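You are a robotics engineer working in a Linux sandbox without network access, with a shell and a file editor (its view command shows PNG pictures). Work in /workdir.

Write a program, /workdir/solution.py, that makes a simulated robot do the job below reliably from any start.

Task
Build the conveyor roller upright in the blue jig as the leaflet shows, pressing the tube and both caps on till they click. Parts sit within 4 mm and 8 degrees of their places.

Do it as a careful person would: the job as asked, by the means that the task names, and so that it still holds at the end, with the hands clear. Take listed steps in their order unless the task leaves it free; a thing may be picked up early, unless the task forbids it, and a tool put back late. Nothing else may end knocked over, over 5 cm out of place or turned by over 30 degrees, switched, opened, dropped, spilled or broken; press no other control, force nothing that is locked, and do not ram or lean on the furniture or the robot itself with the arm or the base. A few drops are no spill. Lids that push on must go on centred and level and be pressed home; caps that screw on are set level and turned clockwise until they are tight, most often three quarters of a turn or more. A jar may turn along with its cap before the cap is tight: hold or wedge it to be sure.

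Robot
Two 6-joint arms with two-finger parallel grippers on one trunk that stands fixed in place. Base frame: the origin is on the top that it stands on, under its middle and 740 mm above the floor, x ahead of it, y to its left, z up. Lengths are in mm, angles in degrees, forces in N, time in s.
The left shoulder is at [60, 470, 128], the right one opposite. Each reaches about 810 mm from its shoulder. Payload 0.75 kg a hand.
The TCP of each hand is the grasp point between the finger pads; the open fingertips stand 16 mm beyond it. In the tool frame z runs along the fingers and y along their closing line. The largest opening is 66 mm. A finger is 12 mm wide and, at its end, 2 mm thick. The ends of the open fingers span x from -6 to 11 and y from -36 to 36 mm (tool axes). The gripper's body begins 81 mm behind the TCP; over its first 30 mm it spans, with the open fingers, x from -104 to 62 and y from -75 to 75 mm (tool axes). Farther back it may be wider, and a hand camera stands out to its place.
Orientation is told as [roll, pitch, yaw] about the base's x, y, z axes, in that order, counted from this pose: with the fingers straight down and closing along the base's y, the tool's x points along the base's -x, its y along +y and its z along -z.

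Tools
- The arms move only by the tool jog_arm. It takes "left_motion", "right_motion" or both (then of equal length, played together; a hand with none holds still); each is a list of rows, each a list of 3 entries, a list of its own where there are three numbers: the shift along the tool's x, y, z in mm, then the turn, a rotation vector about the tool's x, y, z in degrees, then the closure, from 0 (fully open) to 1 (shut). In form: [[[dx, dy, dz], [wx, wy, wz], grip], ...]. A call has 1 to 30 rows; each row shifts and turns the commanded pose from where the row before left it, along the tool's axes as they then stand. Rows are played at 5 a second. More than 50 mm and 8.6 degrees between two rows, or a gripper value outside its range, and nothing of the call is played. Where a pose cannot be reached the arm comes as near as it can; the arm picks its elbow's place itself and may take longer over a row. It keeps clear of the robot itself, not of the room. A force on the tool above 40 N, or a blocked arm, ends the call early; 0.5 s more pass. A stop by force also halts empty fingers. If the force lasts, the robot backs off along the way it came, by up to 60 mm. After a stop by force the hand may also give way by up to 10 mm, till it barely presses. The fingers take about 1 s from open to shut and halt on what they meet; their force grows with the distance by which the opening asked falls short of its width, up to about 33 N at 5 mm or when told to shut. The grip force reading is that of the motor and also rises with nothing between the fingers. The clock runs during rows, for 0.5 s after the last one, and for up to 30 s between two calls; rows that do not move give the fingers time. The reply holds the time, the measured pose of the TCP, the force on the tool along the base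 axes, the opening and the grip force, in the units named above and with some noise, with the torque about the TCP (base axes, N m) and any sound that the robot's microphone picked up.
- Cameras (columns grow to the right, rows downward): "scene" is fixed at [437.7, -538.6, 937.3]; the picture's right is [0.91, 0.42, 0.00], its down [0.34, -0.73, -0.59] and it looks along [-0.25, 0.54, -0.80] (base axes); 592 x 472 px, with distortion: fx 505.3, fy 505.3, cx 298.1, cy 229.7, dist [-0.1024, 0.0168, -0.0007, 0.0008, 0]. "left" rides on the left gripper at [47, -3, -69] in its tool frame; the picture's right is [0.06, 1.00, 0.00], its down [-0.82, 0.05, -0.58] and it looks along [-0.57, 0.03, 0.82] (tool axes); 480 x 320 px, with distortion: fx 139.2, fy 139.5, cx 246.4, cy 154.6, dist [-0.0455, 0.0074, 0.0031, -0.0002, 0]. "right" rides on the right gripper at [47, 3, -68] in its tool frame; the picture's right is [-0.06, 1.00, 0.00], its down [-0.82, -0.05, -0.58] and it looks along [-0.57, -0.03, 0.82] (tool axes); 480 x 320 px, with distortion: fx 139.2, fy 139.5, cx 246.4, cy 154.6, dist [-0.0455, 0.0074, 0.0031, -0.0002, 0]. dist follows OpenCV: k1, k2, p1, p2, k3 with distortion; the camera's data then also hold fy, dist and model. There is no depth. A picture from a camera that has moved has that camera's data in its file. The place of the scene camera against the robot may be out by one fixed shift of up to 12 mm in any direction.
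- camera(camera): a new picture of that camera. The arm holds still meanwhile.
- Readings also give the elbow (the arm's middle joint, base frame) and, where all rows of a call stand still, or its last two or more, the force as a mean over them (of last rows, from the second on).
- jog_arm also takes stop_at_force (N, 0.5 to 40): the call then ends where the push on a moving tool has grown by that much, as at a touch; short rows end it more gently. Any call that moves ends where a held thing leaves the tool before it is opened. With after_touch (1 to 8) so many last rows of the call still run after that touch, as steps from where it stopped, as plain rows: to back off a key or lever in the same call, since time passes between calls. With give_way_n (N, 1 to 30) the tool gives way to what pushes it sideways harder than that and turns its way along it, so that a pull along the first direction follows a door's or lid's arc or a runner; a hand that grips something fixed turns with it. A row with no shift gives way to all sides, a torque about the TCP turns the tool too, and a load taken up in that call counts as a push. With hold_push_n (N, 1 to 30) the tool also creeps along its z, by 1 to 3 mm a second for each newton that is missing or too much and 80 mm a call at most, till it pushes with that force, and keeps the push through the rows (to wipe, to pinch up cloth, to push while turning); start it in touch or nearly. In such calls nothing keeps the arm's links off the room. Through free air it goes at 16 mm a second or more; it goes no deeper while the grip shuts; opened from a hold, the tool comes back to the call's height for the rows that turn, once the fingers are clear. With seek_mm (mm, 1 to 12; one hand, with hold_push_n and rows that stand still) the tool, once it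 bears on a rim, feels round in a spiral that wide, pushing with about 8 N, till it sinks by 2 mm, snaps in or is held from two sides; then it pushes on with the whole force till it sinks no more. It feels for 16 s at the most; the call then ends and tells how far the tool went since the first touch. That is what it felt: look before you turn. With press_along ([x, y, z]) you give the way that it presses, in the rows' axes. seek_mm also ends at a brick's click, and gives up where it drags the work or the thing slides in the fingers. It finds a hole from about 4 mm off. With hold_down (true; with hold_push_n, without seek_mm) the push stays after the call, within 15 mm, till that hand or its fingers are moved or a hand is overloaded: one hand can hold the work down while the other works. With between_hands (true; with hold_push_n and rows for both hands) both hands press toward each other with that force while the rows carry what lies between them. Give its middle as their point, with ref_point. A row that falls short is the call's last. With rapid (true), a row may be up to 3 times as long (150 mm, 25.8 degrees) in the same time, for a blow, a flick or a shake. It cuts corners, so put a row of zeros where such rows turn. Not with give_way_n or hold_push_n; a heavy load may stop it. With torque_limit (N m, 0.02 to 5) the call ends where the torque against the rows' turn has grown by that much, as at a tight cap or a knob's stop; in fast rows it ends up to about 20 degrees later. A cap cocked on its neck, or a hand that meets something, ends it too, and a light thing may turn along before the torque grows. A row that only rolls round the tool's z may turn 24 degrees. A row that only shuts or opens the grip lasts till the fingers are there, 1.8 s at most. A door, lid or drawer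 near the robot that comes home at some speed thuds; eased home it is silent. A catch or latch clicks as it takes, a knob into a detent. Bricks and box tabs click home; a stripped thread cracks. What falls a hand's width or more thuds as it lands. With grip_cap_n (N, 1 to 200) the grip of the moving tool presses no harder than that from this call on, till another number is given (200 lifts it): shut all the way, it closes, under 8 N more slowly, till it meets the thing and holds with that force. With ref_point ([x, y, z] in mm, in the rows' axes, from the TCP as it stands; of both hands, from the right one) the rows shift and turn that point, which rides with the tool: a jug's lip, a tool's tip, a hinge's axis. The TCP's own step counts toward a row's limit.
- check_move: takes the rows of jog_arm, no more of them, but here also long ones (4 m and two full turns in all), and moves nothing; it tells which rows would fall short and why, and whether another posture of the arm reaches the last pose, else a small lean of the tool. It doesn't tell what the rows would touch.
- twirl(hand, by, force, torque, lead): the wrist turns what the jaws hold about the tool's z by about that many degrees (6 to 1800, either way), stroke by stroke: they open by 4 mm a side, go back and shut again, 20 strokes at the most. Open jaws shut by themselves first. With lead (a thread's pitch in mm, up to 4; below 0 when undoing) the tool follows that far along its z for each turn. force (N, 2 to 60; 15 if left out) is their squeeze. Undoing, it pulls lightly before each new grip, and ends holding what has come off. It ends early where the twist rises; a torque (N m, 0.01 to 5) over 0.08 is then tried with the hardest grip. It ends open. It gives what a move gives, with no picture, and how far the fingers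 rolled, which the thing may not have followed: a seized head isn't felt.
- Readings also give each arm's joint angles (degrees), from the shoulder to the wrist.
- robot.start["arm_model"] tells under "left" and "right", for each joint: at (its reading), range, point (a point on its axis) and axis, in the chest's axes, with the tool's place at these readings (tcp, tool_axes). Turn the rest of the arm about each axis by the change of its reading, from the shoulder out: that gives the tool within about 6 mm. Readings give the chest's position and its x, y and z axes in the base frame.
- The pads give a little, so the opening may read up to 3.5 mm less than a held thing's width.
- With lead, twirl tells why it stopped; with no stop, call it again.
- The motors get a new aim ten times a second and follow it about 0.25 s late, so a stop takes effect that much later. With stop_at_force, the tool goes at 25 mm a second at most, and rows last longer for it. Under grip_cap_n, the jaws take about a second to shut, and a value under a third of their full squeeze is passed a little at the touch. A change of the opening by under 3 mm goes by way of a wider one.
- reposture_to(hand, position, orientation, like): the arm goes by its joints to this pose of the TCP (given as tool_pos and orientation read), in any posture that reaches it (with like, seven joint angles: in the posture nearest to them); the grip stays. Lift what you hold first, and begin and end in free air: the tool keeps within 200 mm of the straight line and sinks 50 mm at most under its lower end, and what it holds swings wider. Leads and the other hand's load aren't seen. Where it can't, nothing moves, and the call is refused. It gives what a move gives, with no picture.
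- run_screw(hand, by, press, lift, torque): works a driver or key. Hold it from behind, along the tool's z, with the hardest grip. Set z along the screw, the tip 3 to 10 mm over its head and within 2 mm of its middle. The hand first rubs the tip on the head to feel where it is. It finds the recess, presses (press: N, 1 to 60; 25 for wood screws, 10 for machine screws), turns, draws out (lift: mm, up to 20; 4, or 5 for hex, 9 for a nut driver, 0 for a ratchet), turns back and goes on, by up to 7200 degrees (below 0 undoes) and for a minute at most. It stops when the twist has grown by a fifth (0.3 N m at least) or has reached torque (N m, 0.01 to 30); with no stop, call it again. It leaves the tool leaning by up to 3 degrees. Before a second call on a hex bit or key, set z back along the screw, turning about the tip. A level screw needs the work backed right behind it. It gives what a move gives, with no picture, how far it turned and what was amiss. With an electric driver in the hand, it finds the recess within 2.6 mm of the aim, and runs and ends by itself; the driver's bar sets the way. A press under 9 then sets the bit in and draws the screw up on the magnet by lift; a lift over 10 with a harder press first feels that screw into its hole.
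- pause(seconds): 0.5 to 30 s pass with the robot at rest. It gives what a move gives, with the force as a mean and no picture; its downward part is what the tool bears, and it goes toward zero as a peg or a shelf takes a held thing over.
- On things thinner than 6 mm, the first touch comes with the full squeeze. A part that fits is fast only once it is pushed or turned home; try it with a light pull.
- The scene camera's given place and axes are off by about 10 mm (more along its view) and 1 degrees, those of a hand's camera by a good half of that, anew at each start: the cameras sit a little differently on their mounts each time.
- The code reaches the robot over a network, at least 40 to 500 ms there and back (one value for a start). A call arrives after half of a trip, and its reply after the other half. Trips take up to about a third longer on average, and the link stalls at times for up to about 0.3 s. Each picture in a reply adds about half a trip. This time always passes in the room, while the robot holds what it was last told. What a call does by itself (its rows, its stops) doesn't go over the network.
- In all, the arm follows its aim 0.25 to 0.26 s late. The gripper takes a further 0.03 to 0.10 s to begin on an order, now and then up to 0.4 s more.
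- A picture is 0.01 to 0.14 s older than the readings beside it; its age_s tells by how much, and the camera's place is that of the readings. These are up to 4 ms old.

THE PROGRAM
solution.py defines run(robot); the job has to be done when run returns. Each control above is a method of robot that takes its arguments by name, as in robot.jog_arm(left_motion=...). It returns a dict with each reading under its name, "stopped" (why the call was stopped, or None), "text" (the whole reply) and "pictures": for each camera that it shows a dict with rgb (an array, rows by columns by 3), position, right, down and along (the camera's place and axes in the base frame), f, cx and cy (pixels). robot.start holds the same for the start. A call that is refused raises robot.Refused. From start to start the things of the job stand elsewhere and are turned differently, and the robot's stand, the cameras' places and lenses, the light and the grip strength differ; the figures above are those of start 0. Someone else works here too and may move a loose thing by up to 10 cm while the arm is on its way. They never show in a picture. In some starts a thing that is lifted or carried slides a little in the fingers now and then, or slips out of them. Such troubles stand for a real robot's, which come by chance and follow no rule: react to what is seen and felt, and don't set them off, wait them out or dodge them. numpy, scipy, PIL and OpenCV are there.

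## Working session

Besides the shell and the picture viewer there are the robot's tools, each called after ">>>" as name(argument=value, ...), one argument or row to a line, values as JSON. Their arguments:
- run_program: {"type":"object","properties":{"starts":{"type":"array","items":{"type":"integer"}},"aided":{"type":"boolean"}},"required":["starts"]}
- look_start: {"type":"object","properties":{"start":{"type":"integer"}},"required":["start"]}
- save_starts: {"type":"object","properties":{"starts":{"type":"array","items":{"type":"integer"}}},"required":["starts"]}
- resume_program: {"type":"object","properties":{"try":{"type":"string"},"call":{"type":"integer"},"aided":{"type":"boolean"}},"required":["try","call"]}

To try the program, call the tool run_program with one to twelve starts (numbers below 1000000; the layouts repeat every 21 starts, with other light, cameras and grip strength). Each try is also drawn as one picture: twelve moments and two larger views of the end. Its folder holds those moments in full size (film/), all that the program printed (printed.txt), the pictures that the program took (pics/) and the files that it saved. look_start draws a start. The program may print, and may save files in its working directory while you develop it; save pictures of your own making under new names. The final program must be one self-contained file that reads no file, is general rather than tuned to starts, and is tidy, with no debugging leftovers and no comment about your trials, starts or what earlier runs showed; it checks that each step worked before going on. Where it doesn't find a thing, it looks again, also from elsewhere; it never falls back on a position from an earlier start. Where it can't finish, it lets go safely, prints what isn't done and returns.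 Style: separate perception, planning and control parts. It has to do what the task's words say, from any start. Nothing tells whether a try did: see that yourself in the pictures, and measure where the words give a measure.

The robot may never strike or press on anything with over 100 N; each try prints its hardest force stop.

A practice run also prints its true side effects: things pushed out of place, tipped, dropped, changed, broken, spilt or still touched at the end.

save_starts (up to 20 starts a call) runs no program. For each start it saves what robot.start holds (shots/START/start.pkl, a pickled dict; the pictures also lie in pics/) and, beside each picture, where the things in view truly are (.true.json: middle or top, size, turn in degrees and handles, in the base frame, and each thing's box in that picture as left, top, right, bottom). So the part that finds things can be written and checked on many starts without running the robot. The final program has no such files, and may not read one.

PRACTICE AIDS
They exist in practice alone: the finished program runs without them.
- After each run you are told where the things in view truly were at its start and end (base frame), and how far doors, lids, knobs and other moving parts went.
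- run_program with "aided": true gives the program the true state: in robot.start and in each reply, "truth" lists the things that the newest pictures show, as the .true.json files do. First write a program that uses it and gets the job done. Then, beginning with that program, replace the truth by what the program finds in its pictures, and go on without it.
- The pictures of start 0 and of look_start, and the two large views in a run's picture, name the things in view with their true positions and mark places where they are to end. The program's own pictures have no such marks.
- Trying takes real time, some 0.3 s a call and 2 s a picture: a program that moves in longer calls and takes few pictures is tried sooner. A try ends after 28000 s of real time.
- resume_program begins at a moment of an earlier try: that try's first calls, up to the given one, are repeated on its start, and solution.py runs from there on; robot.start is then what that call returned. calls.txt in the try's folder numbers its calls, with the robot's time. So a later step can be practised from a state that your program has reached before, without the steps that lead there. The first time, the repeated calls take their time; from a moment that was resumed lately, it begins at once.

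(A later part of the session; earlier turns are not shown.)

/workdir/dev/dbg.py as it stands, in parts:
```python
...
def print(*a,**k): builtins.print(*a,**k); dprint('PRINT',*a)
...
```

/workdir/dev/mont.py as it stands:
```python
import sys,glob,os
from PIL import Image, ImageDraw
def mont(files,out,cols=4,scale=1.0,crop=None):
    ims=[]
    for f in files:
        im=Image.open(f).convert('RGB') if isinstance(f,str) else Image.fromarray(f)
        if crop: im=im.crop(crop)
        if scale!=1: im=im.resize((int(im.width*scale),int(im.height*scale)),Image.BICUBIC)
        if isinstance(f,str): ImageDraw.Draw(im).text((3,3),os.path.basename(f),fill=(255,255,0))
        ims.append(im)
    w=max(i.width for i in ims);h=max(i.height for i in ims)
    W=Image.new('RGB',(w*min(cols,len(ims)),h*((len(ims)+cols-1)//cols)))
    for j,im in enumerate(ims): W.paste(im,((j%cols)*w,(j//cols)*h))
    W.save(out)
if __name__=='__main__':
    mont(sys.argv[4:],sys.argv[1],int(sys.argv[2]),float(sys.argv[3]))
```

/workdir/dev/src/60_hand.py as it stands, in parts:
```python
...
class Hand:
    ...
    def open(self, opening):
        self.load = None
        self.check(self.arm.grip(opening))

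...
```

```bash
cd /workdir/dev; cat src/70_job.py; cat ed.py mk.sh; ls; ls /workdir /workdir/runs
```

```text
# ---------------------------------------------------------------------------------------------
# The job
# ---------------------------------------------------------------------------------------------

SIDES = {"left": -1, "right": 1}                     # the way that each arm swings toward the middle
LOOKOUTS = ((290, 0), (290, 40), (290, 80))          # distance from the shoulder, and bearing toward the middle
MORE_LOOKOUTS = ((400, 60), (400, 30), (400, 0), (240, -30))
LOOKOUT_HEIGHT = 330.0


class Attempts:
    """What has been tried in vain on one part."""

    def __init__(self):
        self.stances = []            # in which it couldn't be gripped, put on or seen
        self.mirages = []            # places where it seemed to be, and wasn't
        self.deliveries = 0          # in its present grip
        self.presses = 0             # without a click


class Job:
    STEPS = 30      # allowed for each part; three do when all goes well

    def __init__(self, robot):
        self.robot, self.cell = robot, Cell()
        self.hands = {side: Hand(robot, side) for side in SIDES}
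        self.side = "left"           # the hand at work; the other one is parked
        self.pictures = []           # of the survey, as Colours
        self.stack = None            # the stack as a Target, while the hand is at it
        self.jigs = {}               # side: where that arm last measured the jig
        self.move = None
        self.tried = Attempts()

    @property
    def hand(self):
        return self.hands[self.side]

    # Getting about

    def lookout(self, side, radius=290, bearing=0):
        return self.hands[side].arm.kin.stance(vec(radius, SIDES[side] * bearing, LOOKOUT_HEIGHT, 0, 0))

    def planner(self, side, slack=1.0):
        other = next(s for s in SIDES if s != side)
        kin = self.hands[other].arm.kin
        elbow, wrist, tool = kin.links(kin.joints(pose_of(self.lookout(other))))
        rods = [(kin.shoulder, elbow, 35), (elbow, wrist, 35), (wrist, tool.p - 90 * tool.axis, 100)]
        return Planner(self.hands[side].arm.kin, self.hands[side].eye.skew, rods, self.cell, slack)

    def travel(self, goal):
        hand, self.stack = self.hand, None
        bodies = self.cell.surroundings() + self.cell.stack()
        legs = self.planner(self.side).route(stance_of(hand.pose), goal, hand.arm.opening, bodies, hand.bulk)
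        if legs is None:
            raise Mishap("there is no clear way")
        hand.follow(legs)

    def park(self):
        if norm(self.hand.pose.p - self.lookout(self.side)[:3]) > 25:
            self.travel(self.lookout(self.side))

    def switch_to(self, side):
        if side != self.side:
            self.park()
            self.side = side

    def back_off(self):
        """After a mishap: lets go of what is on the stack already, and goes straight up."""
        hand = self.hand
        if hand.load and self.stack and hand.is_through(self.stack, hand.load.part.gates[0]):
            return hand.let_go(OVER_STACK)
        hand.relax()
        if not hand.load:
            hand.open(MAX_OPENING)
        lowest = hand.pose.apply(hand.bulk)[:, 2].min() if hand.load else hand.pose.p[2] - 16
        room = self.planner(self.side).headroom(stance_of(hand.pose), hand.arm.opening, hand.bulk)
        hand.rise(np.clip(OVER_STACK - 16 - lowest, 0, room))

    # Finding things

    def scene_view(self):
        return View(self.robot.camera(camera="scene")["pictures"]["scene"])

    def tour(self, side, lookouts):
        """Takes a picture from each of the lookouts, which are above everything on the bench, and parks the hand."""
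        hand, views = self.hands[side], []
        for lookout in lookouts + (None,):
            ends = hand.arm.kin.polar(np.array([stance_of(hand.pose), self.lookout(side, *lookout or ())]))
            hand.follow([hand.arm.kin.stance(np.linspace(*ends, 30))])
            if lookout:
                views.append(hand.look())
        return views

    def survey(self):
        views, cell = [], self.cell
        for hand in self.hands.values():
            hand.open(MAX_OPENING)
        for lookouts in (LOOKOUTS, MORE_LOOKOUTS):
            for side in SIDES:
                views += self.tour(side, lookouts)
            calibrated = [hand.eye.calibrate([v for v in views if v.eye is hand.eye]) for hand in self.hands.values()]
            self.pictures = [colours_of(view) for view in views + [self.scene_view()]]
            found = spot_all(self.pictures)
            if all(calibrated) and len(found) > len(PARTS):
                break
        if JIG not in found:
            raise Mishap("the blue jig wasn't found")
        cell.jig, cell.holder = found[JIG], found.get(HOLDER)
        cell.loose = {part: found[part.shape] for part in PARTS if part.shape in found}
        if cell.holder:
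            cell.loose[PARTS[0]] = cell.holder.shifted(HOLDER_FLOOR * UP)
        leaflet, likeness = spot_leaflet(self.pictures)
        cell.leaflet = leaflet if likeness > SURE else None

    def on_bench(self, places):
        around = places[:, None] + circle(45, 0, 8)[0]
        return np.max([p.at(p.pixels(around), BENCH) for p in self.pictures], 0).mean(1) > 0.8

    def views_all_round(self):
        yield [self.hand.look()]
        self.park()
        yield [self.scene_view()] + self.tour(self.side, LOOKOUTS)
        for lookouts in (LOOKOUTS, MORE_LOOKOUTS):
            for side in SIDES:
                if (side, lookouts) != (self.side, LOOKOUTS):
                    yield self.tour(side, lookouts)

    def search(self, part):
        """Looks for a part whose place isn't known: on the bench from ever more places, and then on the stack."""
        cell, sightings = self.cell, []
        hiders = cell.stack() + [(part.shape, cell.jig.shifted(part.seat * UP))]
        for views in self.views_all_round():
            for view in views:
                sightings += spot_lost(colours_of(view, hiders + cell.surroundings()), part.shape,
                                       cell.surroundings() + cell.stack(), self.tried.mirages)
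            best = agreed(sightings)
            if best and best.score > SURE ** 3:
                cell.loose[part] = best.pose
                self.tried.mirages.append(best.place)
                return
        self.tried.mirages.clear()
        self.look_over_stack(part)

    def find_again(self, part):
        """From above where the part was last seen: the target to grasp, or None if things have been moved."""
        cell, view = self.cell, self.hand.look()
        picture, moved = colours_of(view, cell.stack()), False
        for other, pose in list(cell.loose.items()):
            if other.shape is not SPINDLE and pose.axis[2] > 0.9 and not spot_near(picture, other.shape, standing(), pose.p, 25):
                sighting = spot_near(picture, other.shape, standing(), pose.p, 140, cell.surroundings(other) + cell.stack())
                if sighting and (other is part or sighting.score > 0.65):
                    cell.loose[other], moved = sighting.pose, True
        if moved:
            return None
        pose = cell.loose[part]
        in_holder = part.shape is SPINDLE and pose.axis[2] > 0.9
        shape = HOLDER if in_holder else part.shape
        attitudes = standing(range(0, 180, 10)) if in_holder else standing() if pose.axis[2] > 0.9 else fallen(shape)
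        sighting = spot_near(picture, shape, attitudes, pose.apply(shape.height / 2 * UP), 30)
        seen = sighting.pose if sighting else cell.holder if in_holder else pose
        bodies = [(shape, seen)] + ([(SPINDLE, seen.shifted(HOLDER_FLOOR * UP))] if in_holder else [])
        target = Target(self.hand.eye, bodies, 4 if sighting else 8, 0.05 if abs(seen.axis[2]) > 0.9 else 6)
        if not target.update(view, key=part.shape):
            del cell.loose[part]
            raise Mishap(f"the {part.name} isn't where it was")
        cell.loose[part] = target.last_pose
        return target

    # Handling a part

    def fetch(self, part):
        planners = {side: self.planner(side) for side in SIDES}
        self.move = move = next_move(planners, self.cell, part, self.on_bench, self.tried.stances)
        if move is None:
            del self.cell.loose[part]
            raise Mishap(f"the {part.name} can't be reached")
        self.switch_to(move.side)
        hand = self.hand
        hand.open(wide_for(part))
        self.travel(raised(move.stance, hover_rise(part, move.pose)))
        target = self.find_again(part)
        if target is None:
            return
        self.tried.stances.append(move.stance)
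        hand.grasp(part, target, *move.stance[3:])
        self.tried.stances.pop()
        self.tried.deliveries, self.tried.mirages = 0, []
        hand.lift()

    def put_down(self, part, places, tilt=0):
        """Sets the load on the bench, at the first of the places where that can be done."""
        hand = self.hand
        for place in places:
            (stance,), (cost,) = self.planner(self.side, slack=0.5).set_downs(part, place, [hand.load.slant], tilt)
            if np.isfinite(cost):
                self.travel(raised(stance, 40))
                hand.load.update(hand.look())
                self.cell.loose[part] = hand.set_down()
                return
        raise Mishap(f"there is no place to put the {part.name} down")

    def put_aside(self, part):
        self.put_down(part, free_places(self.cell, part, self.hand.pose, self.on_bench))

    def visit_stack(self, stance):
        """Goes to a stance over the jig and begins to measure the stack afresh."""
        self.travel(stance)
        known = self.jigs.get(self.side)
        self.stack = Target(self.hand.eye, self.cell.stack(known), 4 if known else 7)

    def deliver(self, part):
        hand, tried = self.hand, self.tried
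        self.cell.loose.pop(part, None)
        if self.move.place is not None:
            place, self.move = self.move.place, self.move._replace(place=None)
            return self.put_down(part, [place], self.move.tilt)
        (yaw,), (cost,) = self.planner(self.side, slack=0).mounts(part, [hand.load.slant], tried.stances)
        tried.deliveries += 1
        if part.shape is not SPINDLE and (tried.deliveries > 3 or not np.isfinite(cost)):
            return self.put_aside(part)
        if not np.isfinite(cost):
            raise Mishap(f"the {part.name} can't be put on as it is held")
        foot = self.jigs.get(self.side, self.cell.jig).p + (part.entry + APPROACH + 4) * UP
        tried.stances.append(stance_of(hand.holding(foot, yaw)))
        self.visit_stack(stance_of(hand.holding(foot + peep_shift(part, yaw, hand.load.slant), yaw)))
        hand.line_up(self.stack, yaw)
        self.jigs[self.side] = self.stack.base
        self.put_on(yaw)

    def put_on(self, yaw):
        self.hand.thread(self.stack, yaw)
        self.hand.push_home(self.stack)
        self.hand.let_go(OVER_STACK)

    def look_over_stack(self, part):
        """Takes an empty hand over the stack, in a stance in which it could press the part."""
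        options = [(cost, side, yaw, lean) for side in SIDES
                   for lean, yaw, cost in zip(LEANS, *self.planner(side).mounts(part, LEANS, self.tried.stances))]
        _, side, yaw, lean = min(options)
        self.switch_to(side)
        stance = gripping(part, self.jigs.get(side, self.cell.jig), yaw, lean)
        stance[2] = OVER_STACK + 8
        self.tried.stances.append(stance)
        self.hand.open(wide_for(part))
        self.visit_stack(stance)

    def inspect(self, part):
        """From over the stack: sees whether the part is home, and presses it again if it is on but not home."""
        hand, stack, self.stack = self.hand, self.stack, None
        stack.add((part.shape, stack.base.shifted((part.seat + 2) * UP)), lean=1.0, rise=6)
        view = hand.watch(stack, part.shape)
        if not shows_colour(view, part.shape, stack.last_pose):
            raise Mishap(f"the {part.name} isn't on the stack")
        rise = stack.last_pose.p[2] - stack.base.p[2] - part.seat
        if part.shape is PULLEY or (rise < 8 and (hand.arm.clicked or not part.clicks or self.tried.presses == 3)):
            self.cell.mounted.append(part)
            return
        print(f"The {part.name} isn't home; pressing it again.")
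        self.tried.presses += 1
        yaw, lean = stance_of(hand.pose)[3:]
        try:
            hand.grasp(part, stack, yaw, lean)
        finally:
            stack.remove_last()
            self.stack = stack
        self.put_on(yaw)

    def mount(self, part):
        self.tried = Attempts()
        for _ in range(self.STEPS):
            try:
                if self.hand.load:
                    self.deliver(part)
                elif part in self.cell.loose:
                    self.fetch(part)
                elif self.stack:
                    self.inspect(part)
                else:
                    self.search(part)
            except Mishap as mishap:
                print(f"Trying again: {mishap}.")
                self.safely(self.back_off)
            if part in self.cell.mounted:
                return
        raise Mishap(f"the {part.name} couldn't be mounted")

    @staticmethod
    def safely(step, *arguments):
        try:
            step(*arguments)
        except Mishap as mishap:
            print(f"Going on, though {mishap}.")

    def build(self):
        try:
            self.survey()
            for part in PARTS:
                self.mount(part)
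        except Mishap as mishap:
            left = [part.name for part in PARTS if part not in self.cell.mounted]
            print(f"Giving up, as {mishap}. Not mounted: {', '.join(left)}.")
        else:
            print("The roller is built.")
        if self.hand.load:
            self.safely(self.put_aside, self.hand.load.part)
        if self.cell.jig:
            self.safely(self.park)


def run(robot):
    Job(robot).build()
def sub(f,a,b):
    f='/workdir/dev/'+f; s=open(f).read(); assert s.count(a)==1,(f,a,s.count(a)); open(f,'w').write(s.replace(a,b))
def between(f,a,b,new):
    f='/workdir/dev/'+f; s=open(f).read(); assert s.count(a)==1,(f,a,s.count(a)); i=s.index(a); j=s.index(b,i) if b else len(s); open(f,'w').write(s[:i]+new+s[j:])
#!/bin/sh
cd /workdir/dev; cat src/*.py "$@" > ../solution.py; python -m pyflakes ../solution.py 2>/dev/null; python -c "compile(open('../solution.py').read(),'s','exec')"; wc -l ../solution.py
base.py
data.py
dbg.py
dims.py
e1.py
e2.py
e3.py
e4.py
e5.py
ed.py
fstat.py
kin.py
layouts.pkl
mk.sh
mont.py
off.py
rp.py
src
src_012
src_old
t1.py
t10.py
t11.py
t12.py
t13.py
t14.py
t15.py
t16.py
t17.py
t2.py
t3.py
t4.py
t5.py
t6.py
t7.py
t8.py
t9.py
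vis0.py
/workdir:
dev
pics
runs
shots
solution.py
start0

/workdir/runs:
003_start1
004_start1
005_start1
006_start1
006_start4
007_start1
008_start0
008_start1
008_start10
008_start11
008_start2
008_start3
008_start4
008_start5
008_start6
008_start7
008_start8
008_start9
009_start12
009_start13
009_start14
009_start15
009_start16
009_start17
009_start18
009_start19
009_start20
010_start0
010_start1
011_start0
011_start1
012_start0
012_start1
012_start13
012_start2
013_start10
013_start11
013_start12
013_start14
013_start2
013_start3
013_start4
013_start5
013_start6
013_start7
013_start8
013_start9
```

```bash
cd /workdir/runs; for d in 013_*; do echo "== $d"; cat $d/printed.txt | head -20; done; cat ../dev/rp.py; cat ../dev/off.py
```

```text
== 013_start10
Trying again: the spindle doesn't go on.
Trying again: the camera doesn't show what was expected.
The roller is built.
== 013_start11
Trying again: the spindle doesn't go on.
Trying again: the spindle doesn't go on.
Trying again: the spindle doesn't go on.
Trying again: the spindle doesn't go on.
Trying again: the spindle isn't on the stack.
Trying again: the spindle can't be reached.
Trying again: the fingers missed the spindle.
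Trying again: the spindle isn't where it was.
Trying again: the spindle can't be reached.
Trying again: the fingers missed the spindle.
Going on, though the arm stopped: stopped in row 1 (right hand): the force on the tool passed its limit at 51 N (the readings are from after the stop); the commanded pose is now the measured one.
Trying again: the fingers missed the spindle.
Trying again: the fingers missed the spindle.
Trying again: the fingers missed the spindle.
Trying again: the fingers can't get down to the spindle.
Trying again: the fingers missed the spindle.
Trying again: the fingers missed the spindle.
Trying again: the fingers missed the spindle.
Trying again: the fingers can't get down to the spindle.
Trying again: the fingers missed the spindle.
== 013_start12
Trying again: the spindle doesn't go on.
Trying again: the camera doesn't show what was expected.
The yellow cap isn't home; pressing it again.
The yellow cap isn't home; pressing it again.
The yellow cap isn't home; pressing it again.
The roller is built.
== 013_start14
Trying again: the yellow cap left the fingers.
The roller is built.
== 013_start2
The yellow cap isn't home; pressing it again.
The yellow cap isn't home; pressing it again.
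The yellow cap isn't home; pressing it again.
Trying again: the camera doesn't show what was expected.
The roller is built.
== 013_start3
The roller is built.
== 013_start4
Trying again: the spindle doesn't go on.
The roller is built.
== 013_start5
Trying again: the yellow cap left the fingers.
Trying again: the yellow cap isn't where it was.
Trying again: the yellow cap can't be reached.
Trying again: the fingers missed the yellow cap.
Trying again: the fingers missed the yellow cap.
The roller is built.
== 013_start6
Trying again: the camera doesn't show what was expected.
Trying again: the camera doesn't show what was expected.
The yellow cap isn't home; pressing it again.
The yellow cap isn't home; pressing it again.
The yellow cap isn't home; pressing it again.
The roller is built.
== 013_start7
Trying again: the arm stopped: stopped in row 1 (left hand): the force on the tool passed its limit at 40 N (the readings are from after the stop); the commanded pose is now the measured one.
Trying again: the camera doesn't show what was expected.
Trying again: the camera doesn't show what was expected.
Trying again: the camera doesn't show what was expected.
Trying again: the camera doesn't show what was expected.
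Trying again: the camera doesn't show what was expected.
Trying again: the camera doesn't show what was expected.
Trying again: the camera doesn't show what was expected.
Trying again: the camera doesn't show what was expected.
Trying again: the camera doesn't show what was expected.
Trying again: the camera doesn't show what was expected.
Trying again: the camera doesn't show what was expected.
Trying again: the camera doesn't show what was expected.
Trying again: the camera doesn't show what was expected.
Trying again: the camera doesn't show what was expected.
Trying again: the camera doesn't show what was expected.
Trying again: the camera doesn't show what was expected.
Trying again: the camera doesn't show what was expected.
Trying again: the camera doesn't show what was expected.
Trying again: the camera doesn't show what was expected.
== 013_start8
Trying again: the spindle doesn't go on.
The yellow cap isn't home; pressing it again.
The yellow cap isn't home; pressing it again.
The yellow cap isn't home; pressing it again.
The roller is built.
== 013_start9
The roller is built.
# replay helpers for logged target updates
from off import *
import off
G=vars(off)
def states(run):
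    log=pickle.load(open(f'/workdir/runs/{run}/log.pkl','rb')); pics={e[1]:e for e in log if e[0]=='pic'}
    for e in log:
        if e[0]=='target':
            _,n,cam,r=pics[e[1]]; yield n,pickle.loads(e[2]),r['pictures'][cam],r
def build(st,pic):
    eye=Eye.__new__(Eye); eye.nominal=Pose(*st['nominal']); eye.mount=Pose(*st['mount']); eye.skew=Pose(R=st['skew']); eye.skews=[]
    t=Target.__new__(Target); t.eye=eye; t.bodies=[(G[n],Pose(p,R)) for n,p,R in st['bodies']]; t.covariance=st['cov']; t.last=st['last'] and Pose(*st['last'])
    load=st['load'] and Load(next(p for p in PARTS if p.name==st['load'][0]),Pose(*st['load'][1:]))
    return t,eye.view(pic,st['opening']),load,st['key'] and G[st['key']]
FITS=[]
_s=Fit.solve
def solve(self,*a,**k):
    r=_s(self,*a,**k); FITS.append(r); return r
Fit.solve=solve
def keypoint(t,view,key):
    shape=key or t.bodies[-1][0]
    return (view.reading@t.eye.skew).local(t.top_of(shape))
def draw(fit,box=(140,0,350,230),z=3):
    view=fit.scene(fit.x)[0][0]; tr=[t for t in fit.traces(range(fit.fitted)) if t.picture==0]
    im=Image.fromarray((255*(view.rgb/255.)**.7).astype(np.uint8)).crop(box); im=im.resize((int(im.width*z),int(im.height*z)),Image.BICUBIC); d=ImageDraw.Draw(im)
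    for t in tr:
        for u,v in (t.pixels+.5-box[:2])*z: d.ellipse([u-.6,v-.6,u+.6,v+.6],fill=[(255,0,255),(0,255,255),(255,255,0),(255,128,0),(255,0,0),(0,255,0)][t.body%6])
    return np.array(im)
import glob,pickle,json,sys,time
for f in sorted(glob.glob('/workdir/dev/src/[1-4]*.py')): exec(compile(open(f).read(),f,'exec'))
from PIL import Image, ImageDraw
from mont import mont
np.set_printoptions(precision=2, suppress=True, linewidth=200)
def readpose(r,side): return Pose(r[side+'_tool_pos'],Rotation.from_euler('xyz',r[side+'_orientation'],degrees=True).as_matrix()@FINGERS_DOWN)
def overlay(fit,i=0,box=None,z=3,size=110):
    tr=[t for t in fit.traces() if t[0]==i]; view=fit.scene(fit.x)[i][0]
    if box is None:
        P=tr[0][5]; c=(P.max(0)+P.min(0))/2 if len(P) else view.middle; box=np.r_[c-size/2,c+size/2].round().astype(int)
    im=Image.fromarray((255*(view.rgb/255.)**.7).astype(np.uint8)).crop(tuple(box)); im=im.resize((int(im.width*z),int(im.height*z)),Image.BICUBIC); d=ImageDraw.Draw(im)
    for t in tr:
        for u,v in (t[5]+.5-box[:2])*z: d.ellipse([u-.6,v-.6,u+.6,v+.6],fill=[(255,0,255),(0,255,255),(255,255,0),(255,128,0)][t[1]%4])
    return np.array(im)
```

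```bash
cd /workdir/runs; sed -n 1,150p 013_start11/debug.txt | cut -c1-230
```

```text
   grip 66.0 -> 65.9 0.1
   grip 66.0 -> 65.9 0.0
      follow t8.7 c3 p [350.2 470.7 327.6] err [ 0.2  0.7 -2.4] [-0.8  0.7 -0.3] F [ 1.4 -0.3 -4.1] w 65.9
      follow t12.9 c5 p [284.7 283.7 329.9] err [ 2.5  0.1 -0.1] [ 0.2 -0.4  0.2] F [ 0.8  0.1 -5.4] w 65.9
      follow t17.0 c7 p [108.8 186.2 331.7] err [-1.6  1.8  1.7] [-0.3 -0.9  0.3] F [ 0.2 -2.6  1. ] w 65.9
      follow t23.9 c9 p [349.5 472.2 330.6] err [-0.5  2.2  0.6] [-0.9  0.  -0.2] F [-5.7 -0.9 -6. ] w 65.9
      follow t30.5 c10 p [ 349.6 -473.7  327.1] err [-0.4 -3.7 -2.9] [1.  0.4 0.2] F [ 6.8 -0.1  4.4] w 65.9
      follow t34.7 c12 p [ 280.8 -281.3  329.9] err [-1.4  2.3 -0.1] [-0.4 -0.5 -0.2] F [ 2.9  1.5 -0.3] w 65.9
      follow t38.9 c14 p [ 108.8 -182.7  330.3] err [-1.6  1.7  0.3] [-0.1 -1.  -0. ] F [0.7 5.2 2.1] w 65.9
      follow t45.8 c16 p [ 348.6 -472.3  330.5] err [-1.4 -2.3  0.5] [ 1.4 -0.1  0.3] F [ 1.4 -0.1  1.4] w 65.9
mount [ 42.5  -2.  -74. ] [0.  0.  0.4] [1.]
mount [ 48.9  -0.8 -73.8] [ 0.2 -0.  -0.4] [1.]
survey jig [121.4 -10.    0. ] leaflet (array([-215.,   -5.,    0.]), 90) skews [array([-1.2,  1.9,  1.2]), array([-0.1,  1.1, -0.5])]
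    pulley [  76.8 -207.5    0. ] ([80.0, -209.0, 23.0], 0)
    tube [230.  183.2   0. ] ([233.0, 184.0, 50.0], 0)
    yellow cap [ 39.3 298.7   0. ] ([45.0, 299.0, 14.0], 0)
    red cap [113.2 127.9   0. ] ([116.0, 128.0, 10.0], 0)
    spindle [  58.2 -308.7    6. ] ([70.0, -310.0, 104.0], 0)
== fetch spindle left real 67 truth ([70.0, -310.0, 104.0], 0)
  plan ('right', 0.0, array([  58.2, -305.7,  156. ,   90. ,    0. ]), None, 0) pose [  58.2 -308.7    6. ] [0. 0. 1.]
   grip 34 -> 33.9 0.1
      follow t56.8 c19 p [  57.5 -308.1  277.4] err [-0.7 -2.4  1.4] [ 0.9 -2.  -0.1] F [-0.7  4.1  4.5] w 33.9
  pic8 target True d [ 7.9  0.3 -0.2] yaw -0.5 dskew [ 0.1 -0.1 -0. ] own [-0.1  0.8  0. ] sup [55 65] [80 79] skew [ 0.1  1.  -0.5] base [  63.9 -308.1   -0.2]
  pic8 target True d [ 9.8  0.6 -0.9] yaw -0.5 dskew [ 0.6 -0.2 -0. ] own [-0.1  0.4  0. ] sup [57 67] [80 79] skew [ 0.1  1.  -0.5] base [  63.9 -308.1   -0.2]
 - grasp None
      grasp t59.5 c21 p [  65.6 -304.2  225.6] err [-0.1  0.7 -0.2] [0.  0.1 0.6] F [-0.7 -1.6  2.3] w 33.9
  pic9 target True d [0.8 0.1 0.9] yaw -0.0 dskew [-0.2  0.  -0. ] own [ 0.  -0.1  0. ] sup [53 72] [79 80] skew [-0.1  1.  -0.6] base [  64.7 -308.     0.8]
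  pic9 target True d [ 0.2 -0.2  1.2] yaw -0.2 dskew [-0.5  0.1 -0. ] own [-0. -0.  0.] sup [50 75] [79 80] skew [-0.1  1.  -0.6] base [  64.7 -308.     0.8]
      lower t61.2 c23 p [  66.2 -304.5  216.3] err [0.  0.4 0.5] [-0.1  0.2 -0. ] F [-0.1  5.2  3.1] w 33.9
      lower t62.2 c24 p [  66.2 -305.6  207.5] err [ 0.  -0.7  1.6] [ 0.3  0.  -0. ] F [1.1 5.1 3.1] w 33.9
      lower t63.2 c25 p [  66.3 -304.8  194.3] err [ 0.1  0.1 -1.8] [-0.6  0.1 -0. ] F [ 0.1 -0.4  2.8] w 33.9
      lower t64.1 c26 p [  66.  -304.5  185.9] err [-0.2  0.4 -0.4] [-0.2 -0.2 -0. ] F [0.6 5.6 2.6] w 33.9
      lower t65.1 c27 p [  67.  -305.1  176.7] err [ 0.8 -0.2  0.3] [ 0.1  0.  -0. ] F [-0.3  5.   2.8] w 33.9
      lower t66.0 c28 p [  66.  -305.   165.9] err [-0.2 -0.1 -0.7] [-0.1  0.  -0.1] F [ 1.2 -1.4  3.3] w 33.9
      lower t67.0 c29 p [  66.2 -304.6  156.6] err [ 0.   0.3 -0.2] [-0.1 -0.1 -0. ] F [-0.9 -1.3  3.5] w 33.9
  pic10 target True d [ 0.7  0.1 -0.4] yaw 0.1 dskew [-0.6 -0.   0. ] own [-0. -0. -0.] sup [45 77] [79 87] skew [-0.7  1.  -0.6] base [  65.4 -307.9    0.3]
  pic10 target True d [ 0.8 -0.1 -0.4] yaw 0.7 dskew [-0.8 -0.1 -0. ] own [-0.1  0.  -0. ] sup [50 71] [79 87] skew [-0.7  1.  -0.6] base [  65.4 -307.9    0.3]
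      relax t68.9 c31 p [  66.3 -305.2  156.1] err [ 0.1 -0.6 -0.5] [-0.2 -0.1 -0.1] F [-0.3 -2.1 -3.8] w 33.9
   grip 0 -> 11.2 22.2
      lift t71.4 c33 p [  66.3 -305.4  161.6] err [-0.1 -0.3  0.4] [-0.1 -0.2 -0. ] F [ 0.1  2.1 -5.9] w 11.2 foot [  64.9 -308.1   11.8]
      lift t72.4 c34 p [  66.5 -305.   165.8] err [ 0.1  0.1 -0.4] [-0.2 -0.1 -0. ] F [ 1.8  3.  -5.6] w 11.2 foot [  64.9 -308.    16. ]
      lift t73.3 c35 p [  66.4 -304.7  170.6] err [ 0.   0.4 -0.6] [-0.1 -0.1 -0. ] F [ 1.7  1.7 -5. ] w 11.2 foot [  64.8 -307.4   20.8]
      lift t74.3 c36 p [  66.4 -305.6  176.4] err [ 0.  -0.5  0.2] [0.2 0.3 0. ] F [-1.3  0.9 -5.2] w 11.2 foot [  63.7 -307.5   26.6]
      lift t75.3 c37 p [  66.1 -304.5  181.5] err [-0.3  0.6  0.3] [ 0.1 -0.2 -0.1] F [ 1.1 -4.  -5.7] w 11.2 foot [  64.7 -306.7   31.7]
      lift t76.2 c38 p [  65.9 -305.3  186.1] err [-0.5 -0.2 -0.1] [-0.2 -0.1 -0. ] F [-0.5  2.5 -5.5] w 11.2 foot [  64.3 -308.3   36.3]
      lift t77.4 c39 p [  67.2 -305.1  200.3] err [ 0.8  0.  -0.9] [-0.  -0.1 -0. ] F [ 0.   1.7 -5.2] w 11.2 foot [  65.6 -307.6   50.5]
  pic11 load True (array([ 0.2, -0. ,  0.1, -0.2,  0.1,  0. ]), 72, 95) H [  2.5   1.  149.9] slant -0.1 truth ([71.0, -310.0, 148.0], 0)
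== deliver spindle right real 111 truth ([71.0, -310.0, 148.0], 0)
      follow t80.2 c41 p [  65.4 -304.8  299.3] err [-1.8  0.3 -0.7] [-0.   0.2 -0. ] F [ 0.5 -4.4 -6.5] w 11.2 foot [  63.9 -307.7  149.4]
      follow t85.3 c42 p [121.1 -43.6 297.6] err [ 4.   0.2 -2.4] [-0.7  0.2  0.3] F [-1.4 -8.8 -7. ] w 11.2 foot [119.  -47.7 147.7]
      follow t87.4 c43 p [124.3  -7.1 218.4] err [ 2.3  0.3 -1.5] [ 0.2 -0.1 -0. ] F [0.5 0.9 2.2] w 11.2 foot [122.8  -8.9  68.5]
 - line_up ([128.0, -12.0, 166.0], 1)
  pic12 load True (array([ 0.4,  0. , -0.2, -0. ,  0.1, -0. ]), 77, 95) H [  3.    1.1 149.8] slant -0.0 truth ([128.0, -12.0, 165.0], 1)
  pic12 target True d [-2.9 -0.2 -2. ] yaw -0.3 dskew [-0.3  0.9 -0. ] own [] sup [75] [143] skew [-0.7  1.9 -0.6] base [118.5 -10.2  -2. ]
      line_up t89.1 c45 p [119.5  -5.7 202.9] err [ 0.3  1.5 -6.9] [-0.9  0.2 -0.2] F [ 1.  11.7  0.9] w 11.2 foot [118.3 -11.1  53.2]
  pic13 load True (array([ 1.1, -0. , -0.2,  0. ,  1. , -0. ]), 75, 95) H [  6.6   1.  149.6] slant 1.0 truth ([123.0, -10.0, 149.0], 1)
  pic13 target True d [ 0.2  0.4 -0.2] yaw -0.1 dskew [-0.1  0.   0. ] own [] sup [82] [140] skew [-0.8  1.9 -0.5] base [118.7  -9.8  -2.2]
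 - enter ([123.0, -10.0, 149.0], 1)
      enter t90.6 c47 p [119.2  -6.4 209. ] err [-0.4 -0.5  1.6] [ 0.  -0.2  0.1] F [ 2.1 11.   1.9] w 11.2 foot [118.9 -10.3  59.3]
  pic14 load True (array([ 1.5,  0.3, -0.2, -0.4,  1.3,  0. ]), 71, 98) H [ 11.3   2.2 149.2] slant 2.3 truth ([124.0, -10.0, 156.0], 3)
  pic14 target True d [-0.2 -0.4 -0.1] yaw 0.1 dskew [ 0.1 -0.  -0.1] own [] sup [71] [140] skew [-0.7  1.9 -0.6] base [118.5 -10.2  -2.3]
      lower t92.1 c49 p [120.3  -4.6 205.9] err [0.3 0.5 0.3] [ 0.  -0.1  0.2] F [ 1.3 11.4  0.7] w 11.2 foot [118.9  -9.5  56.3]
      lower t93.0 c50 p [119.5  -4.7 202.5] err [-0.5  0.4  0.4] [ 0.1  0.2 -0.1] F [1.7 9.  0.9] w 11.2 foot [117.4  -9.4  52.9]
      lower t94.0 c51 p [120.4  -5.1 198.2] err [ 0.4 -0.  -0.5] [-0.  -0.  -0.1] F [0.8 4.8 1. ] w 11.2 foot [118.9 -10.3  48.6]
      lower t94.9 c52 p [120.5  -5.2 195.6] err [ 0.5 -0.1  0.3] [-0.1 -0.  -0.1] F [0.5 6.3 1.1] w 11.2 foot [119.  -10.6  46. ]
      lower t95.8 c53 p [120.3  -5.  192.5] err [0.3 0.1 0.3] [ 0.2  0.  -0.1] F [ 0.5 10.   3.8] w 11.2 foot [118.7  -9.6  42.9]
      lower t96.8 c54 p [120.2  -4.3 192.7] err [0.2 0.8 3.9] [0.5 0.  0. ] F [ 0.7  6.8 12.5] w 11.2 foot [118.6  -8.1  43.1]
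      lower t97.7 c55 p [120.4  -2.8 192.4] err [0.4 2.3 7. ] [ 1.3 -0.   0.1] F [ 0.7  6.2 17.8] w 11.2 foot [118.8  -4.4  42.7]
 - feel_in ([125.0, -6.0, 140.0], 3)
      relax t98.7 c56 p [120.   -3.5 192.6] err [-0.4 -0.7  0.2] [-0.2  0.1  0. ] F [-0.5 -5.8 -5.1] w 11.2 foot [118.1  -5.6  42.9]
   !!extra jog_arm {'the right tool went since the first touch': [-5.2, 3.6, -4.1]}
      rise t118.3 c59 p [115.1   2.1 207. ] err [-0.6 -1.  -0.3] [-0.2  0.6 -0. ] F [-0.7 -9.5 -5.9] w 11.2 foot [113.2   6.8  57.4]
 - enter ([120.0, -1.0, 158.0], 2)
      enter t119.4 c60 p [121.5  -5.3 197.9] err [ 1.5 -0.2 -9.4] [-1.1  0.7  0.1] F [ -1.7 -10.2  -6.3] w 11.2 foot [118.2 -13.2  48.5]
  pic15 load True (array([-4.1,  0. , -3.9,  1.8,  2.3, -0.1]), 78, 104) H [ 12.7  -2.1 144.9] slant 4.6 truth ([125.0, -13.0, 149.0], 5)
  pic15 target True d [ 0.2 -0.   0.1] yaw -0.0 dskew [ 0.  0. -0.] own [] sup [78] [137] skew [-0.7  2.  -0.6] base [118.7 -10.2  -2.3]
      lower t120.8 c62 p [121.7  -9.  187.9] err [ 2.3  0.2 -6.7] [-0.9  0.5 -0.4] F [1.1 9.3 3.5] w 11.2 foot [119.8 -12.2  42.5]
      lower t121.7 c63 p [121.6 -10.  188.2] err [ 2.2 -0.8 -3. ] [-0.4  0.5 -0.2] F [ 3.3 10.2  2.3] w 11.2 foot [119.5 -11.9  42.7]
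      settle t122.7 c64 p [118.8  -8.9 188.3] err [-0.6  0.3 -1.9] [-0.1  0.5  0.1] F [ 0.3  0.2 -4.8] w 11.2 foot [117.  -10.1  42.8]
      settle t123.7 c65 p [117.6  -9.1 189.1] err [-1.8  0.1 -1.1] [-0.2  0.2  0.1] F [ 0.1  0.5 -4.8] w 11.2 foot [116.5 -10.5  43.6]
      settle t124.6 c66 p [119.4  -9.2 189.6] err [ 0.  -0.  -0.6] [-0.2  0.2  0. ] F [ 0.5  5.1 -1.1] w 11.2 foot [118.3 -10.6  44.1]
      lower t125.6 c67 p [119.4  -9.3 188.2] err [ 0.  -0.1  1.7] [0.2 0.1 0. ] F [2.  9.2 5.1] w 11.2 foot [118.6  -9.7  42.7]
      lower t126.5 c68 p [119.4  -7.5 187.9] err [0.  1.7 4.4] [ 0.9 -0.1  0. ] F [ 1.1  7.3 17. ] w 11.2 foot [119.   -6.2  42.4]
      lower t127.5 c69 p [120.2  -6.7 187.6] err [0.8 2.5 7.2] [ 1.3 -0.3  0.1] F [ 1.9  7.2 17.7] w 11.2 foot [120.4  -4.5  42.1]
 - feel_in ([123.0, -12.0, 139.0], 2)
      relax t128.4 c70 p [120.6  -6.7 187.6] err [0.4 0.  0. ] [-0.1  0.1 -0.1] F [-0.3 -3.  -3.2] w 11.2 foot [120.4  -4.6  42.1]
   !!extra jog_arm {'the right tool went since the first touch': [4.4, -3.5, -3.4]}
PRINT Trying again: the spindle doesn't go on.
      relax t147.9 c73 p [123.5  -7.7 184.3] err [-0.6  0.3  0.2] [0.1 0.2 0. ] F [0.9 3.3 0.5] w 11.5 foot [122.   -0.3  39. ]
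      rise t150.2 c74 p [122.9  -8.1 340.9] err [-0.6 -0.4 -3.4] [-0.4  0.2  0.1] F [ -1.4 -10.9 -10.3] w 11.2 foot [120.9  -1.6 195.6]
== deliver spindle right real 215 truth ([124.0, -12.0, 296.0], 3)
      follow t151.6 c75 p [122.8  -8.6 337.8] err [-0.1 -0.5 -3.1] [-0.5  0.2  0.1] F [ 1.5 14.7  6.9] w 11.2 foot [126.2   2.3 192.8]
      follow t153.3 c76 p [117.6  -7.4 249.3] err [-0.6  1.3 -0.7] [-0.2  0.1  0.1] F [ 1.5 11.   3. ] w 11.2 foot [121.    4.3 104.3]
      follow t156.9 c77 p [117.2  -8.2 211.5] err [-1.   0.5 -1.8] [-0.1  0.2  0. ] F [-0.7 -7.6 -4.9] w 11.2 foot [118.9  -7.7  66. ]
 - line_up ([122.0, -14.0, 167.0], 5)
  pic16 load True (array([-1.9, -0.3, -3.9, -1.4,  5.1,  0.2]), 81, 113) H [ 22.8   0.9 139.6] slant 9.7 truth ([122.0, -14.0, 167.0], 5)
  pic16 target True d [ 0.6 -0.4  0.7] yaw 0.3 dskew [-1.6 -0.5  0.1] own [] sup [80] [138] skew [-2.3  0.6 -0.5] base [119.2 -10.2  -1.5]
      line_up t158.5 c79 p [120.  -10.6 201.1] err [ 0.2  0.3 -0.9] [-0.2 -0.1  0.3] F [ 1.9 10.  -0.4] w 11.2 foot [119.6 -10.4  59.6]
  pic17 load True (array([-0. , -0.1, -0.1, -0.1, -0.2,  0. ]), 78, 113) H [ 22.4   1.1 139.6] slant 9.5 truth ([125.0, -13.0, 156.0], 2)
  pic17 target True d [ 0.1 -0.6  0.5] yaw -0.1 dskew [-0.2  0.   0.1] own [] sup [89] [147] skew [-2.5  0.7 -0.4] base [119.3 -10.8  -1. ]
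 - enter ([125.0, -13.0, 156.0], 2)
      enter t160.0 c81 p [119.4 -11.8 199.2] err [-0.5 -0.3 -1.2] [ 0.1 -0.1 -0.3] F [ 1.4 11.4  0.9] w 11.2 foot [119.1 -10.8  57.8]
  pic18 load True (array([ 0.1,  0. , -0.1,  0. , -0.2, -0. ]), 78, 110) H [ 22.1   1.1 139.6] slant 9.3 truth ([124.0, -14.0, 154.0], 2)
  pic18 target True d [-0.3  0.2  0.1] yaw -0.0 dskew [-0.1 -0.   0. ] own [] sup [90] [146] skew [-2.6  0.6 -0.3] base [119.  -10.6  -1. ]
      lower t161.4 c83 p [119.9 -11.2 196.1] err [0.4 0.  0.5] [0.2 0.  0. ] F [0.4 0.8 1.8] w 11.2 foot [119.3 -10.2  54.8]
      lower t162.4 c84 p [118.7 -10.5 192.8] err [-0.8  0.7  0.8] [ 0.1 -0.   0.1] F [0.1 1.5 2.2] w 11.2 foot [118.3  -9.6  51.5]
      lower t163.3 c85 p [119.4 -11.5 191.2] err [-0.1 -0.3  2.8] [ 0.   0.  -0.1] F [0.7 3.4 0.1] w 11.2 foot [118.8 -10.8  49.9]
      lower t164.3 c86 p [118.9 -12.1 187.5] err [-0.6 -0.9 -0.4] [-0.2  0.1 -0. ] F [0.6 1.6 1.1] w 11.2 foot [118.1 -11.9  46.2]
      lower t165.2 c87 p [119.3 -11.8 186.2] err [-0.2 -0.6  1.5] [-0.1  0.1 -0. ] F [-1.1  1.8  1.7] w 11.2 foot [118.5 -11.3  44.9]
      lower t166.3 c88 p [118.3  -9.1 184.1] err [-1.2  2.1  2.7] [ 0.8  0.4 -0. ] F [ 0.3  6.5 14.7] w 11.5 foot [116.8  -6.5  42.8]
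      lower t167.2 c89 p [118.   -8.4 184.1] err [-1.5  2.8  5.9] [ 1.1  0.4 -0. ] F [ 1.1  7.5 17. ] w 11.5 foot [116.5  -5.1  42.8]
 - feel_in ([123.0, -11.0, 139.0], 3)
      relax t168.1 c90 p [117.5  -8.7 184.6] err [-0.5 -0.3  0.5] [-0.1  0.1  0. ] F [-1.3 -6.1 -5.5] w 11.5 foot [115.7  -5.7  43.3]
   !!extra jog_arm {'the right tool went since the first touch': [-3.0, -4.8, -5.0]}
      rise t188.2 c93 p [114.  -10.9 201.3] err [0.3 0.2 1.1] [-0.1  0.1 -0.1] F [-0.8 -1.4 -5.9] w 11.2 foot [112.9  -3.8  60.1]
 - enter ([120.0, -12.0, 161.0], 5)
      enter t189.2 c94 p [120.  -10.7 201.8] err [0.5 0.5 1.4] [ 0.2  0.2 -0.1] F [-1.7 -8.5 -5.4] w 11.2 foot [119.1  -9.7  60.5]
  pic19 load True (array([-0.3,  0.1, -5. ,  1.3,  3. , -0.3]), 76, 119) H [ 28.5  -1.7 133.4] slant 12.3 truth ([127.0, -14.0, 162.0], 5)
  pic19 target True d [-0.  -0.1  0. ] yaw 0.0 dskew [-0.1  0.1  0. ] own [] sup [82] [141] skew [-2.6  0.7 -0.3] base [118.9 -10.6  -0.9]
      lower t190.7 c96 p [119.8 -10.7 197.8] err [ 0.4  0.2 -0.3] [-0.2 -0.3 -0.1] F [ 2.2 10.   1.2] w 11.2 foot [120.  -11.   61.4]
      lower t191.7 c97 p [119.6 -11.  194.5] err [ 0.2 -0.1  0. ] [-0.1  0.1  0. ] F [ 1.4 10.6  0.9] w 11.2 foot [119.  -11.1  58.1]
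      lower t192.7 c98 p [119.9 -11.  189.6] err [ 0.5 -0.1 -1.2] [ 0.1  0.1 -0.1] F [2.1 5.2 0.3] w 11.2 foot [119.1 -10.6  53.2]
      lower t193.7 c99 p [120.  -11.8 185. ] err [ 0.6 -0.9 -2.1] [-0.1  0.1 -0.3] F [2.2 4.4 0.4] w 11.2 foot [119.2 -11.7  48.6]
      lower t194.6 c100 p [119.3 -11.5 182.2] err [-0.1 -0.6 -1.3] [-0.4  0.1  0.2] F [ 0.  -0.8  1.1] w 11.2 foot [118.7 -12.3  45.8]
      settle t195.8 c101 p [119.2 -11.2 182.5] err [-0.2 -0.3  0. ] [ 0.1 -0.1  0.2] F [ 2.5  5.9 -3.4] w 11.2 foot [118.9 -10.6  46.1]
      lower t196.7 c102 p [119.5 -11.1 179.6] err [ 0.1 -0.2  0.3] [ 0.2 -0.  -0.1] F [-0.9  0.   2.3] w 11.2 foot [119.1 -10.4  43.2]
      lower t197.7 c103 p [119.7 -10.9 179.5] err [0.3 0.  3.3] [ 0.3  0.1 -0.1] F [-2.2 -4.2  3.6] w 11.2 foot [119.1 -10.   43.1]
      lower t198.6 c104 p [117.7  -8.3 179. ] err [-1.7  2.6  6. ] [ 1.  -0.1  0.2] F [ 0.   5.3 12.8] w 11.5 foot [117.4  -5.7  42.6]
 - feel_in ([122.0, -11.0, 139.0], 3)
      relax t199.6 c105 p [117.3  -8.4 179.1] err [-0.4 -0.1  0.1] [ 0.1  0.1 -0. ] F [ 0.4  1.7 -2.1] w 11.2 foot [116.8  -5.7  42.7]
   !!extra jog_arm {'the right tool went since the first touch': [-5.2, -4.0, -8.2]}
PRINT Trying again: the spindle doesn't go on.
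      relax t219.0 c108 p [111.8 -10.8 168.5] err [ 0.1 -0.1 -0.1] [-0.   0.   0.1] F [ 1.4  3.2 -1.9] w 11.2 foot [112.6  -5.4  32.2]
      rise t221.8 c109 p [112.2 -11.  357.3] err [ 0.4 -0.2 -1.2] [-0.3 -0.  -0.2] F [ -1.3 -10.8 -10.6] w 11.2 foot [113.   -6.3 221. ]
== deliver spindle right real 316 truth ([118.0, -13.0, 321.0], 4)
      follow t227.2 c110 p [118.  -13.3 204.4] err [-0.9 -2.1 -1. ] [-0.2  0.2 -0.1] F [0.  0.6 0.9] w 11.2 foot [118.8 -14.9  68. ]
 - line_up ([121.0, -18.0, 169.0], 5)
  pic20 load True (array([-1.3,  0.1, -4. , -0.1,  1.5,  0. ]), 89, 116) H [ 30.4  -1.4 128.7] slant 13.8 truth ([121.0, -18.0, 169.0], 5)
  pic20 target True d [ 0.2  2.4 -2.2] yaw -0.2 dskew [ 1.3 -0.1 -0.1] own [] sup [77] [147] skew [ 0.6  0.9 -0.7] base [119.5  -8.4  -3.2]
      line_up t229.0 c112 p [118.5  -7.6 191.2] err [-0.1  1.5  0.1] [-0.3  0.1 -0.2] F [-0.1 10.8  0.6] w 11.2 foot [119.1  -7.6  58.9]
  pic21 load True (array([-0.6, -0. ,  0.1,  0. ,  0.3, -0. ]), 87, 115) H [ 30.4  -1.5 128.7] slant 14.1 truth ([122.0, -10.0, 156.0], 1)
  pic21 target True d [ 0.  -0.1  0.2] yaw 0.1 dskew [ 0.1 -0.  -0.1] own [] sup [87] [145] skew [ 0.7  0.9 -0.8] base [119.5  -8.5  -3. ]
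 - enter ([122.0, -10.0, 156.0], 1)
      enter t230.5 c114 p [117.3  -9.2 189.1] err [-0.7  0.3 -0.2] [ 0.1 -0.1  0.2] F [ 0.5 10.9  0.2] w 11.2 foot [119.   -7.9  56.8]
  pic22 load True (array([ 0.1,  0. , -0. , -0. , -0. ,  0. ]), 92, 115) H [ 30.4  -1.4 128.7] slant 14.0 truth ([121.0, -12.0, 154.0], 0)
  pic22 target True d [ 0.1 -0.4  0.1] yaw 0.0 dskew [ 0.1  0.1 -0. ] own [] sup [90] [144] skew [ 0.8  1.  -0.8] base [119.6  -8.9  -2.9]
      lower t231.9 c116 p [118.4  -9.4 185.2] err [0.2 0.5 0. ] [ 0.2 -0.  -0. ] F [-0.4  4.7  1.8] w 11.2 foot [119.8  -7.9  52.9]
      lower t232.9 c117 p [118.3  -9.9 181.3] err [ 0.1 -0.   0. ] [ 0.1 -0.1  0.1] F [-0.6  0.9  2. ] w 11.2 foot [119.8  -8.6  49. ]
      lower t233.8 c118 p [118.3  -9.7 175.6] err [ 0.1  0.2 -1.7] [-0.4 -0.   0.2] F [0.  1.1 1.5] w 11.2 foot [119.7  -9.7  43.3]
      lower t234.8 c119 p [118.6 -10.7 175.1] err [ 0.4 -0.8  2.5] [ 0.2 -0.   0.2] F [0.2 9.1 2.2] w 11.2 foot [120.   -9.2  42.8]
```

```bash
cd /workdir/runs/013_start11; ls ov_01[1-5]*; cat ../../dev/mont.py; python -c "
import sys; sys.path.insert(0,'/workdir/dev')
from mont import mont
from PIL import Image
import glob, numpy as np
fs=sorted(glob.glob('ov_01[1-4]*L*'))
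ims=[Image.open(f).crop((150,150,500,600)) for f in fs]
W=sum(i.width for i in ims); m=Image.new('RGB',(W,ims[0].height)); x=0
for i in ims: m.paste(i,(x,0)); x+=i.width
m.save('/tmp/m.png'); print(fs)
"
```

```text
ov_011_L1.jpg
ov_012_L1.jpg
ov_012_T1.jpg
ov_013_L1.jpg
ov_013_T1.jpg
ov_014_L1.jpg
ov_014_T1.jpg
ov_015_L1.jpg
ov_015_T1.jpg
import sys,glob,os
from PIL import Image, ImageDraw
def mont(files,out,cols=4,scale=1.0,crop=None):
    ims=[]
    for f in files:
        im=Image.open(f).convert('RGB') if isinstance(f,str) else Image.fromarray(f)
        if crop: im=im.crop(crop)
        if scale!=1: im=im.resize((int(im.width*scale),int(im.height*scale)),Image.BICUBIC)
        if isinstance(f,str): ImageDraw.Draw(im).text((3,3),os.path.basename(f),fill=(255,255,0))
        ims.append(im)
    w=max(i.width for i in ims);h=max(i.height for i in ims)
    W=Image.new('RGB',(w*min(cols,len(ims)),h*((len(ims)+cols-1)//cols)))
    for j,im in enumerate(ims): W.paste(im,((j%cols)*w,(j//cols)*h))
    W.save(out)
if __name__=='__main__':
    mont(sys.argv[4:],sys.argv[1],int(sys.argv[2]),float(sys.argv[3]))
['ov_011_L1.jpg', 'ov_012_L1.jpg', 'ov_013_L1.jpg', 'ov_014_L1.jpg']
```

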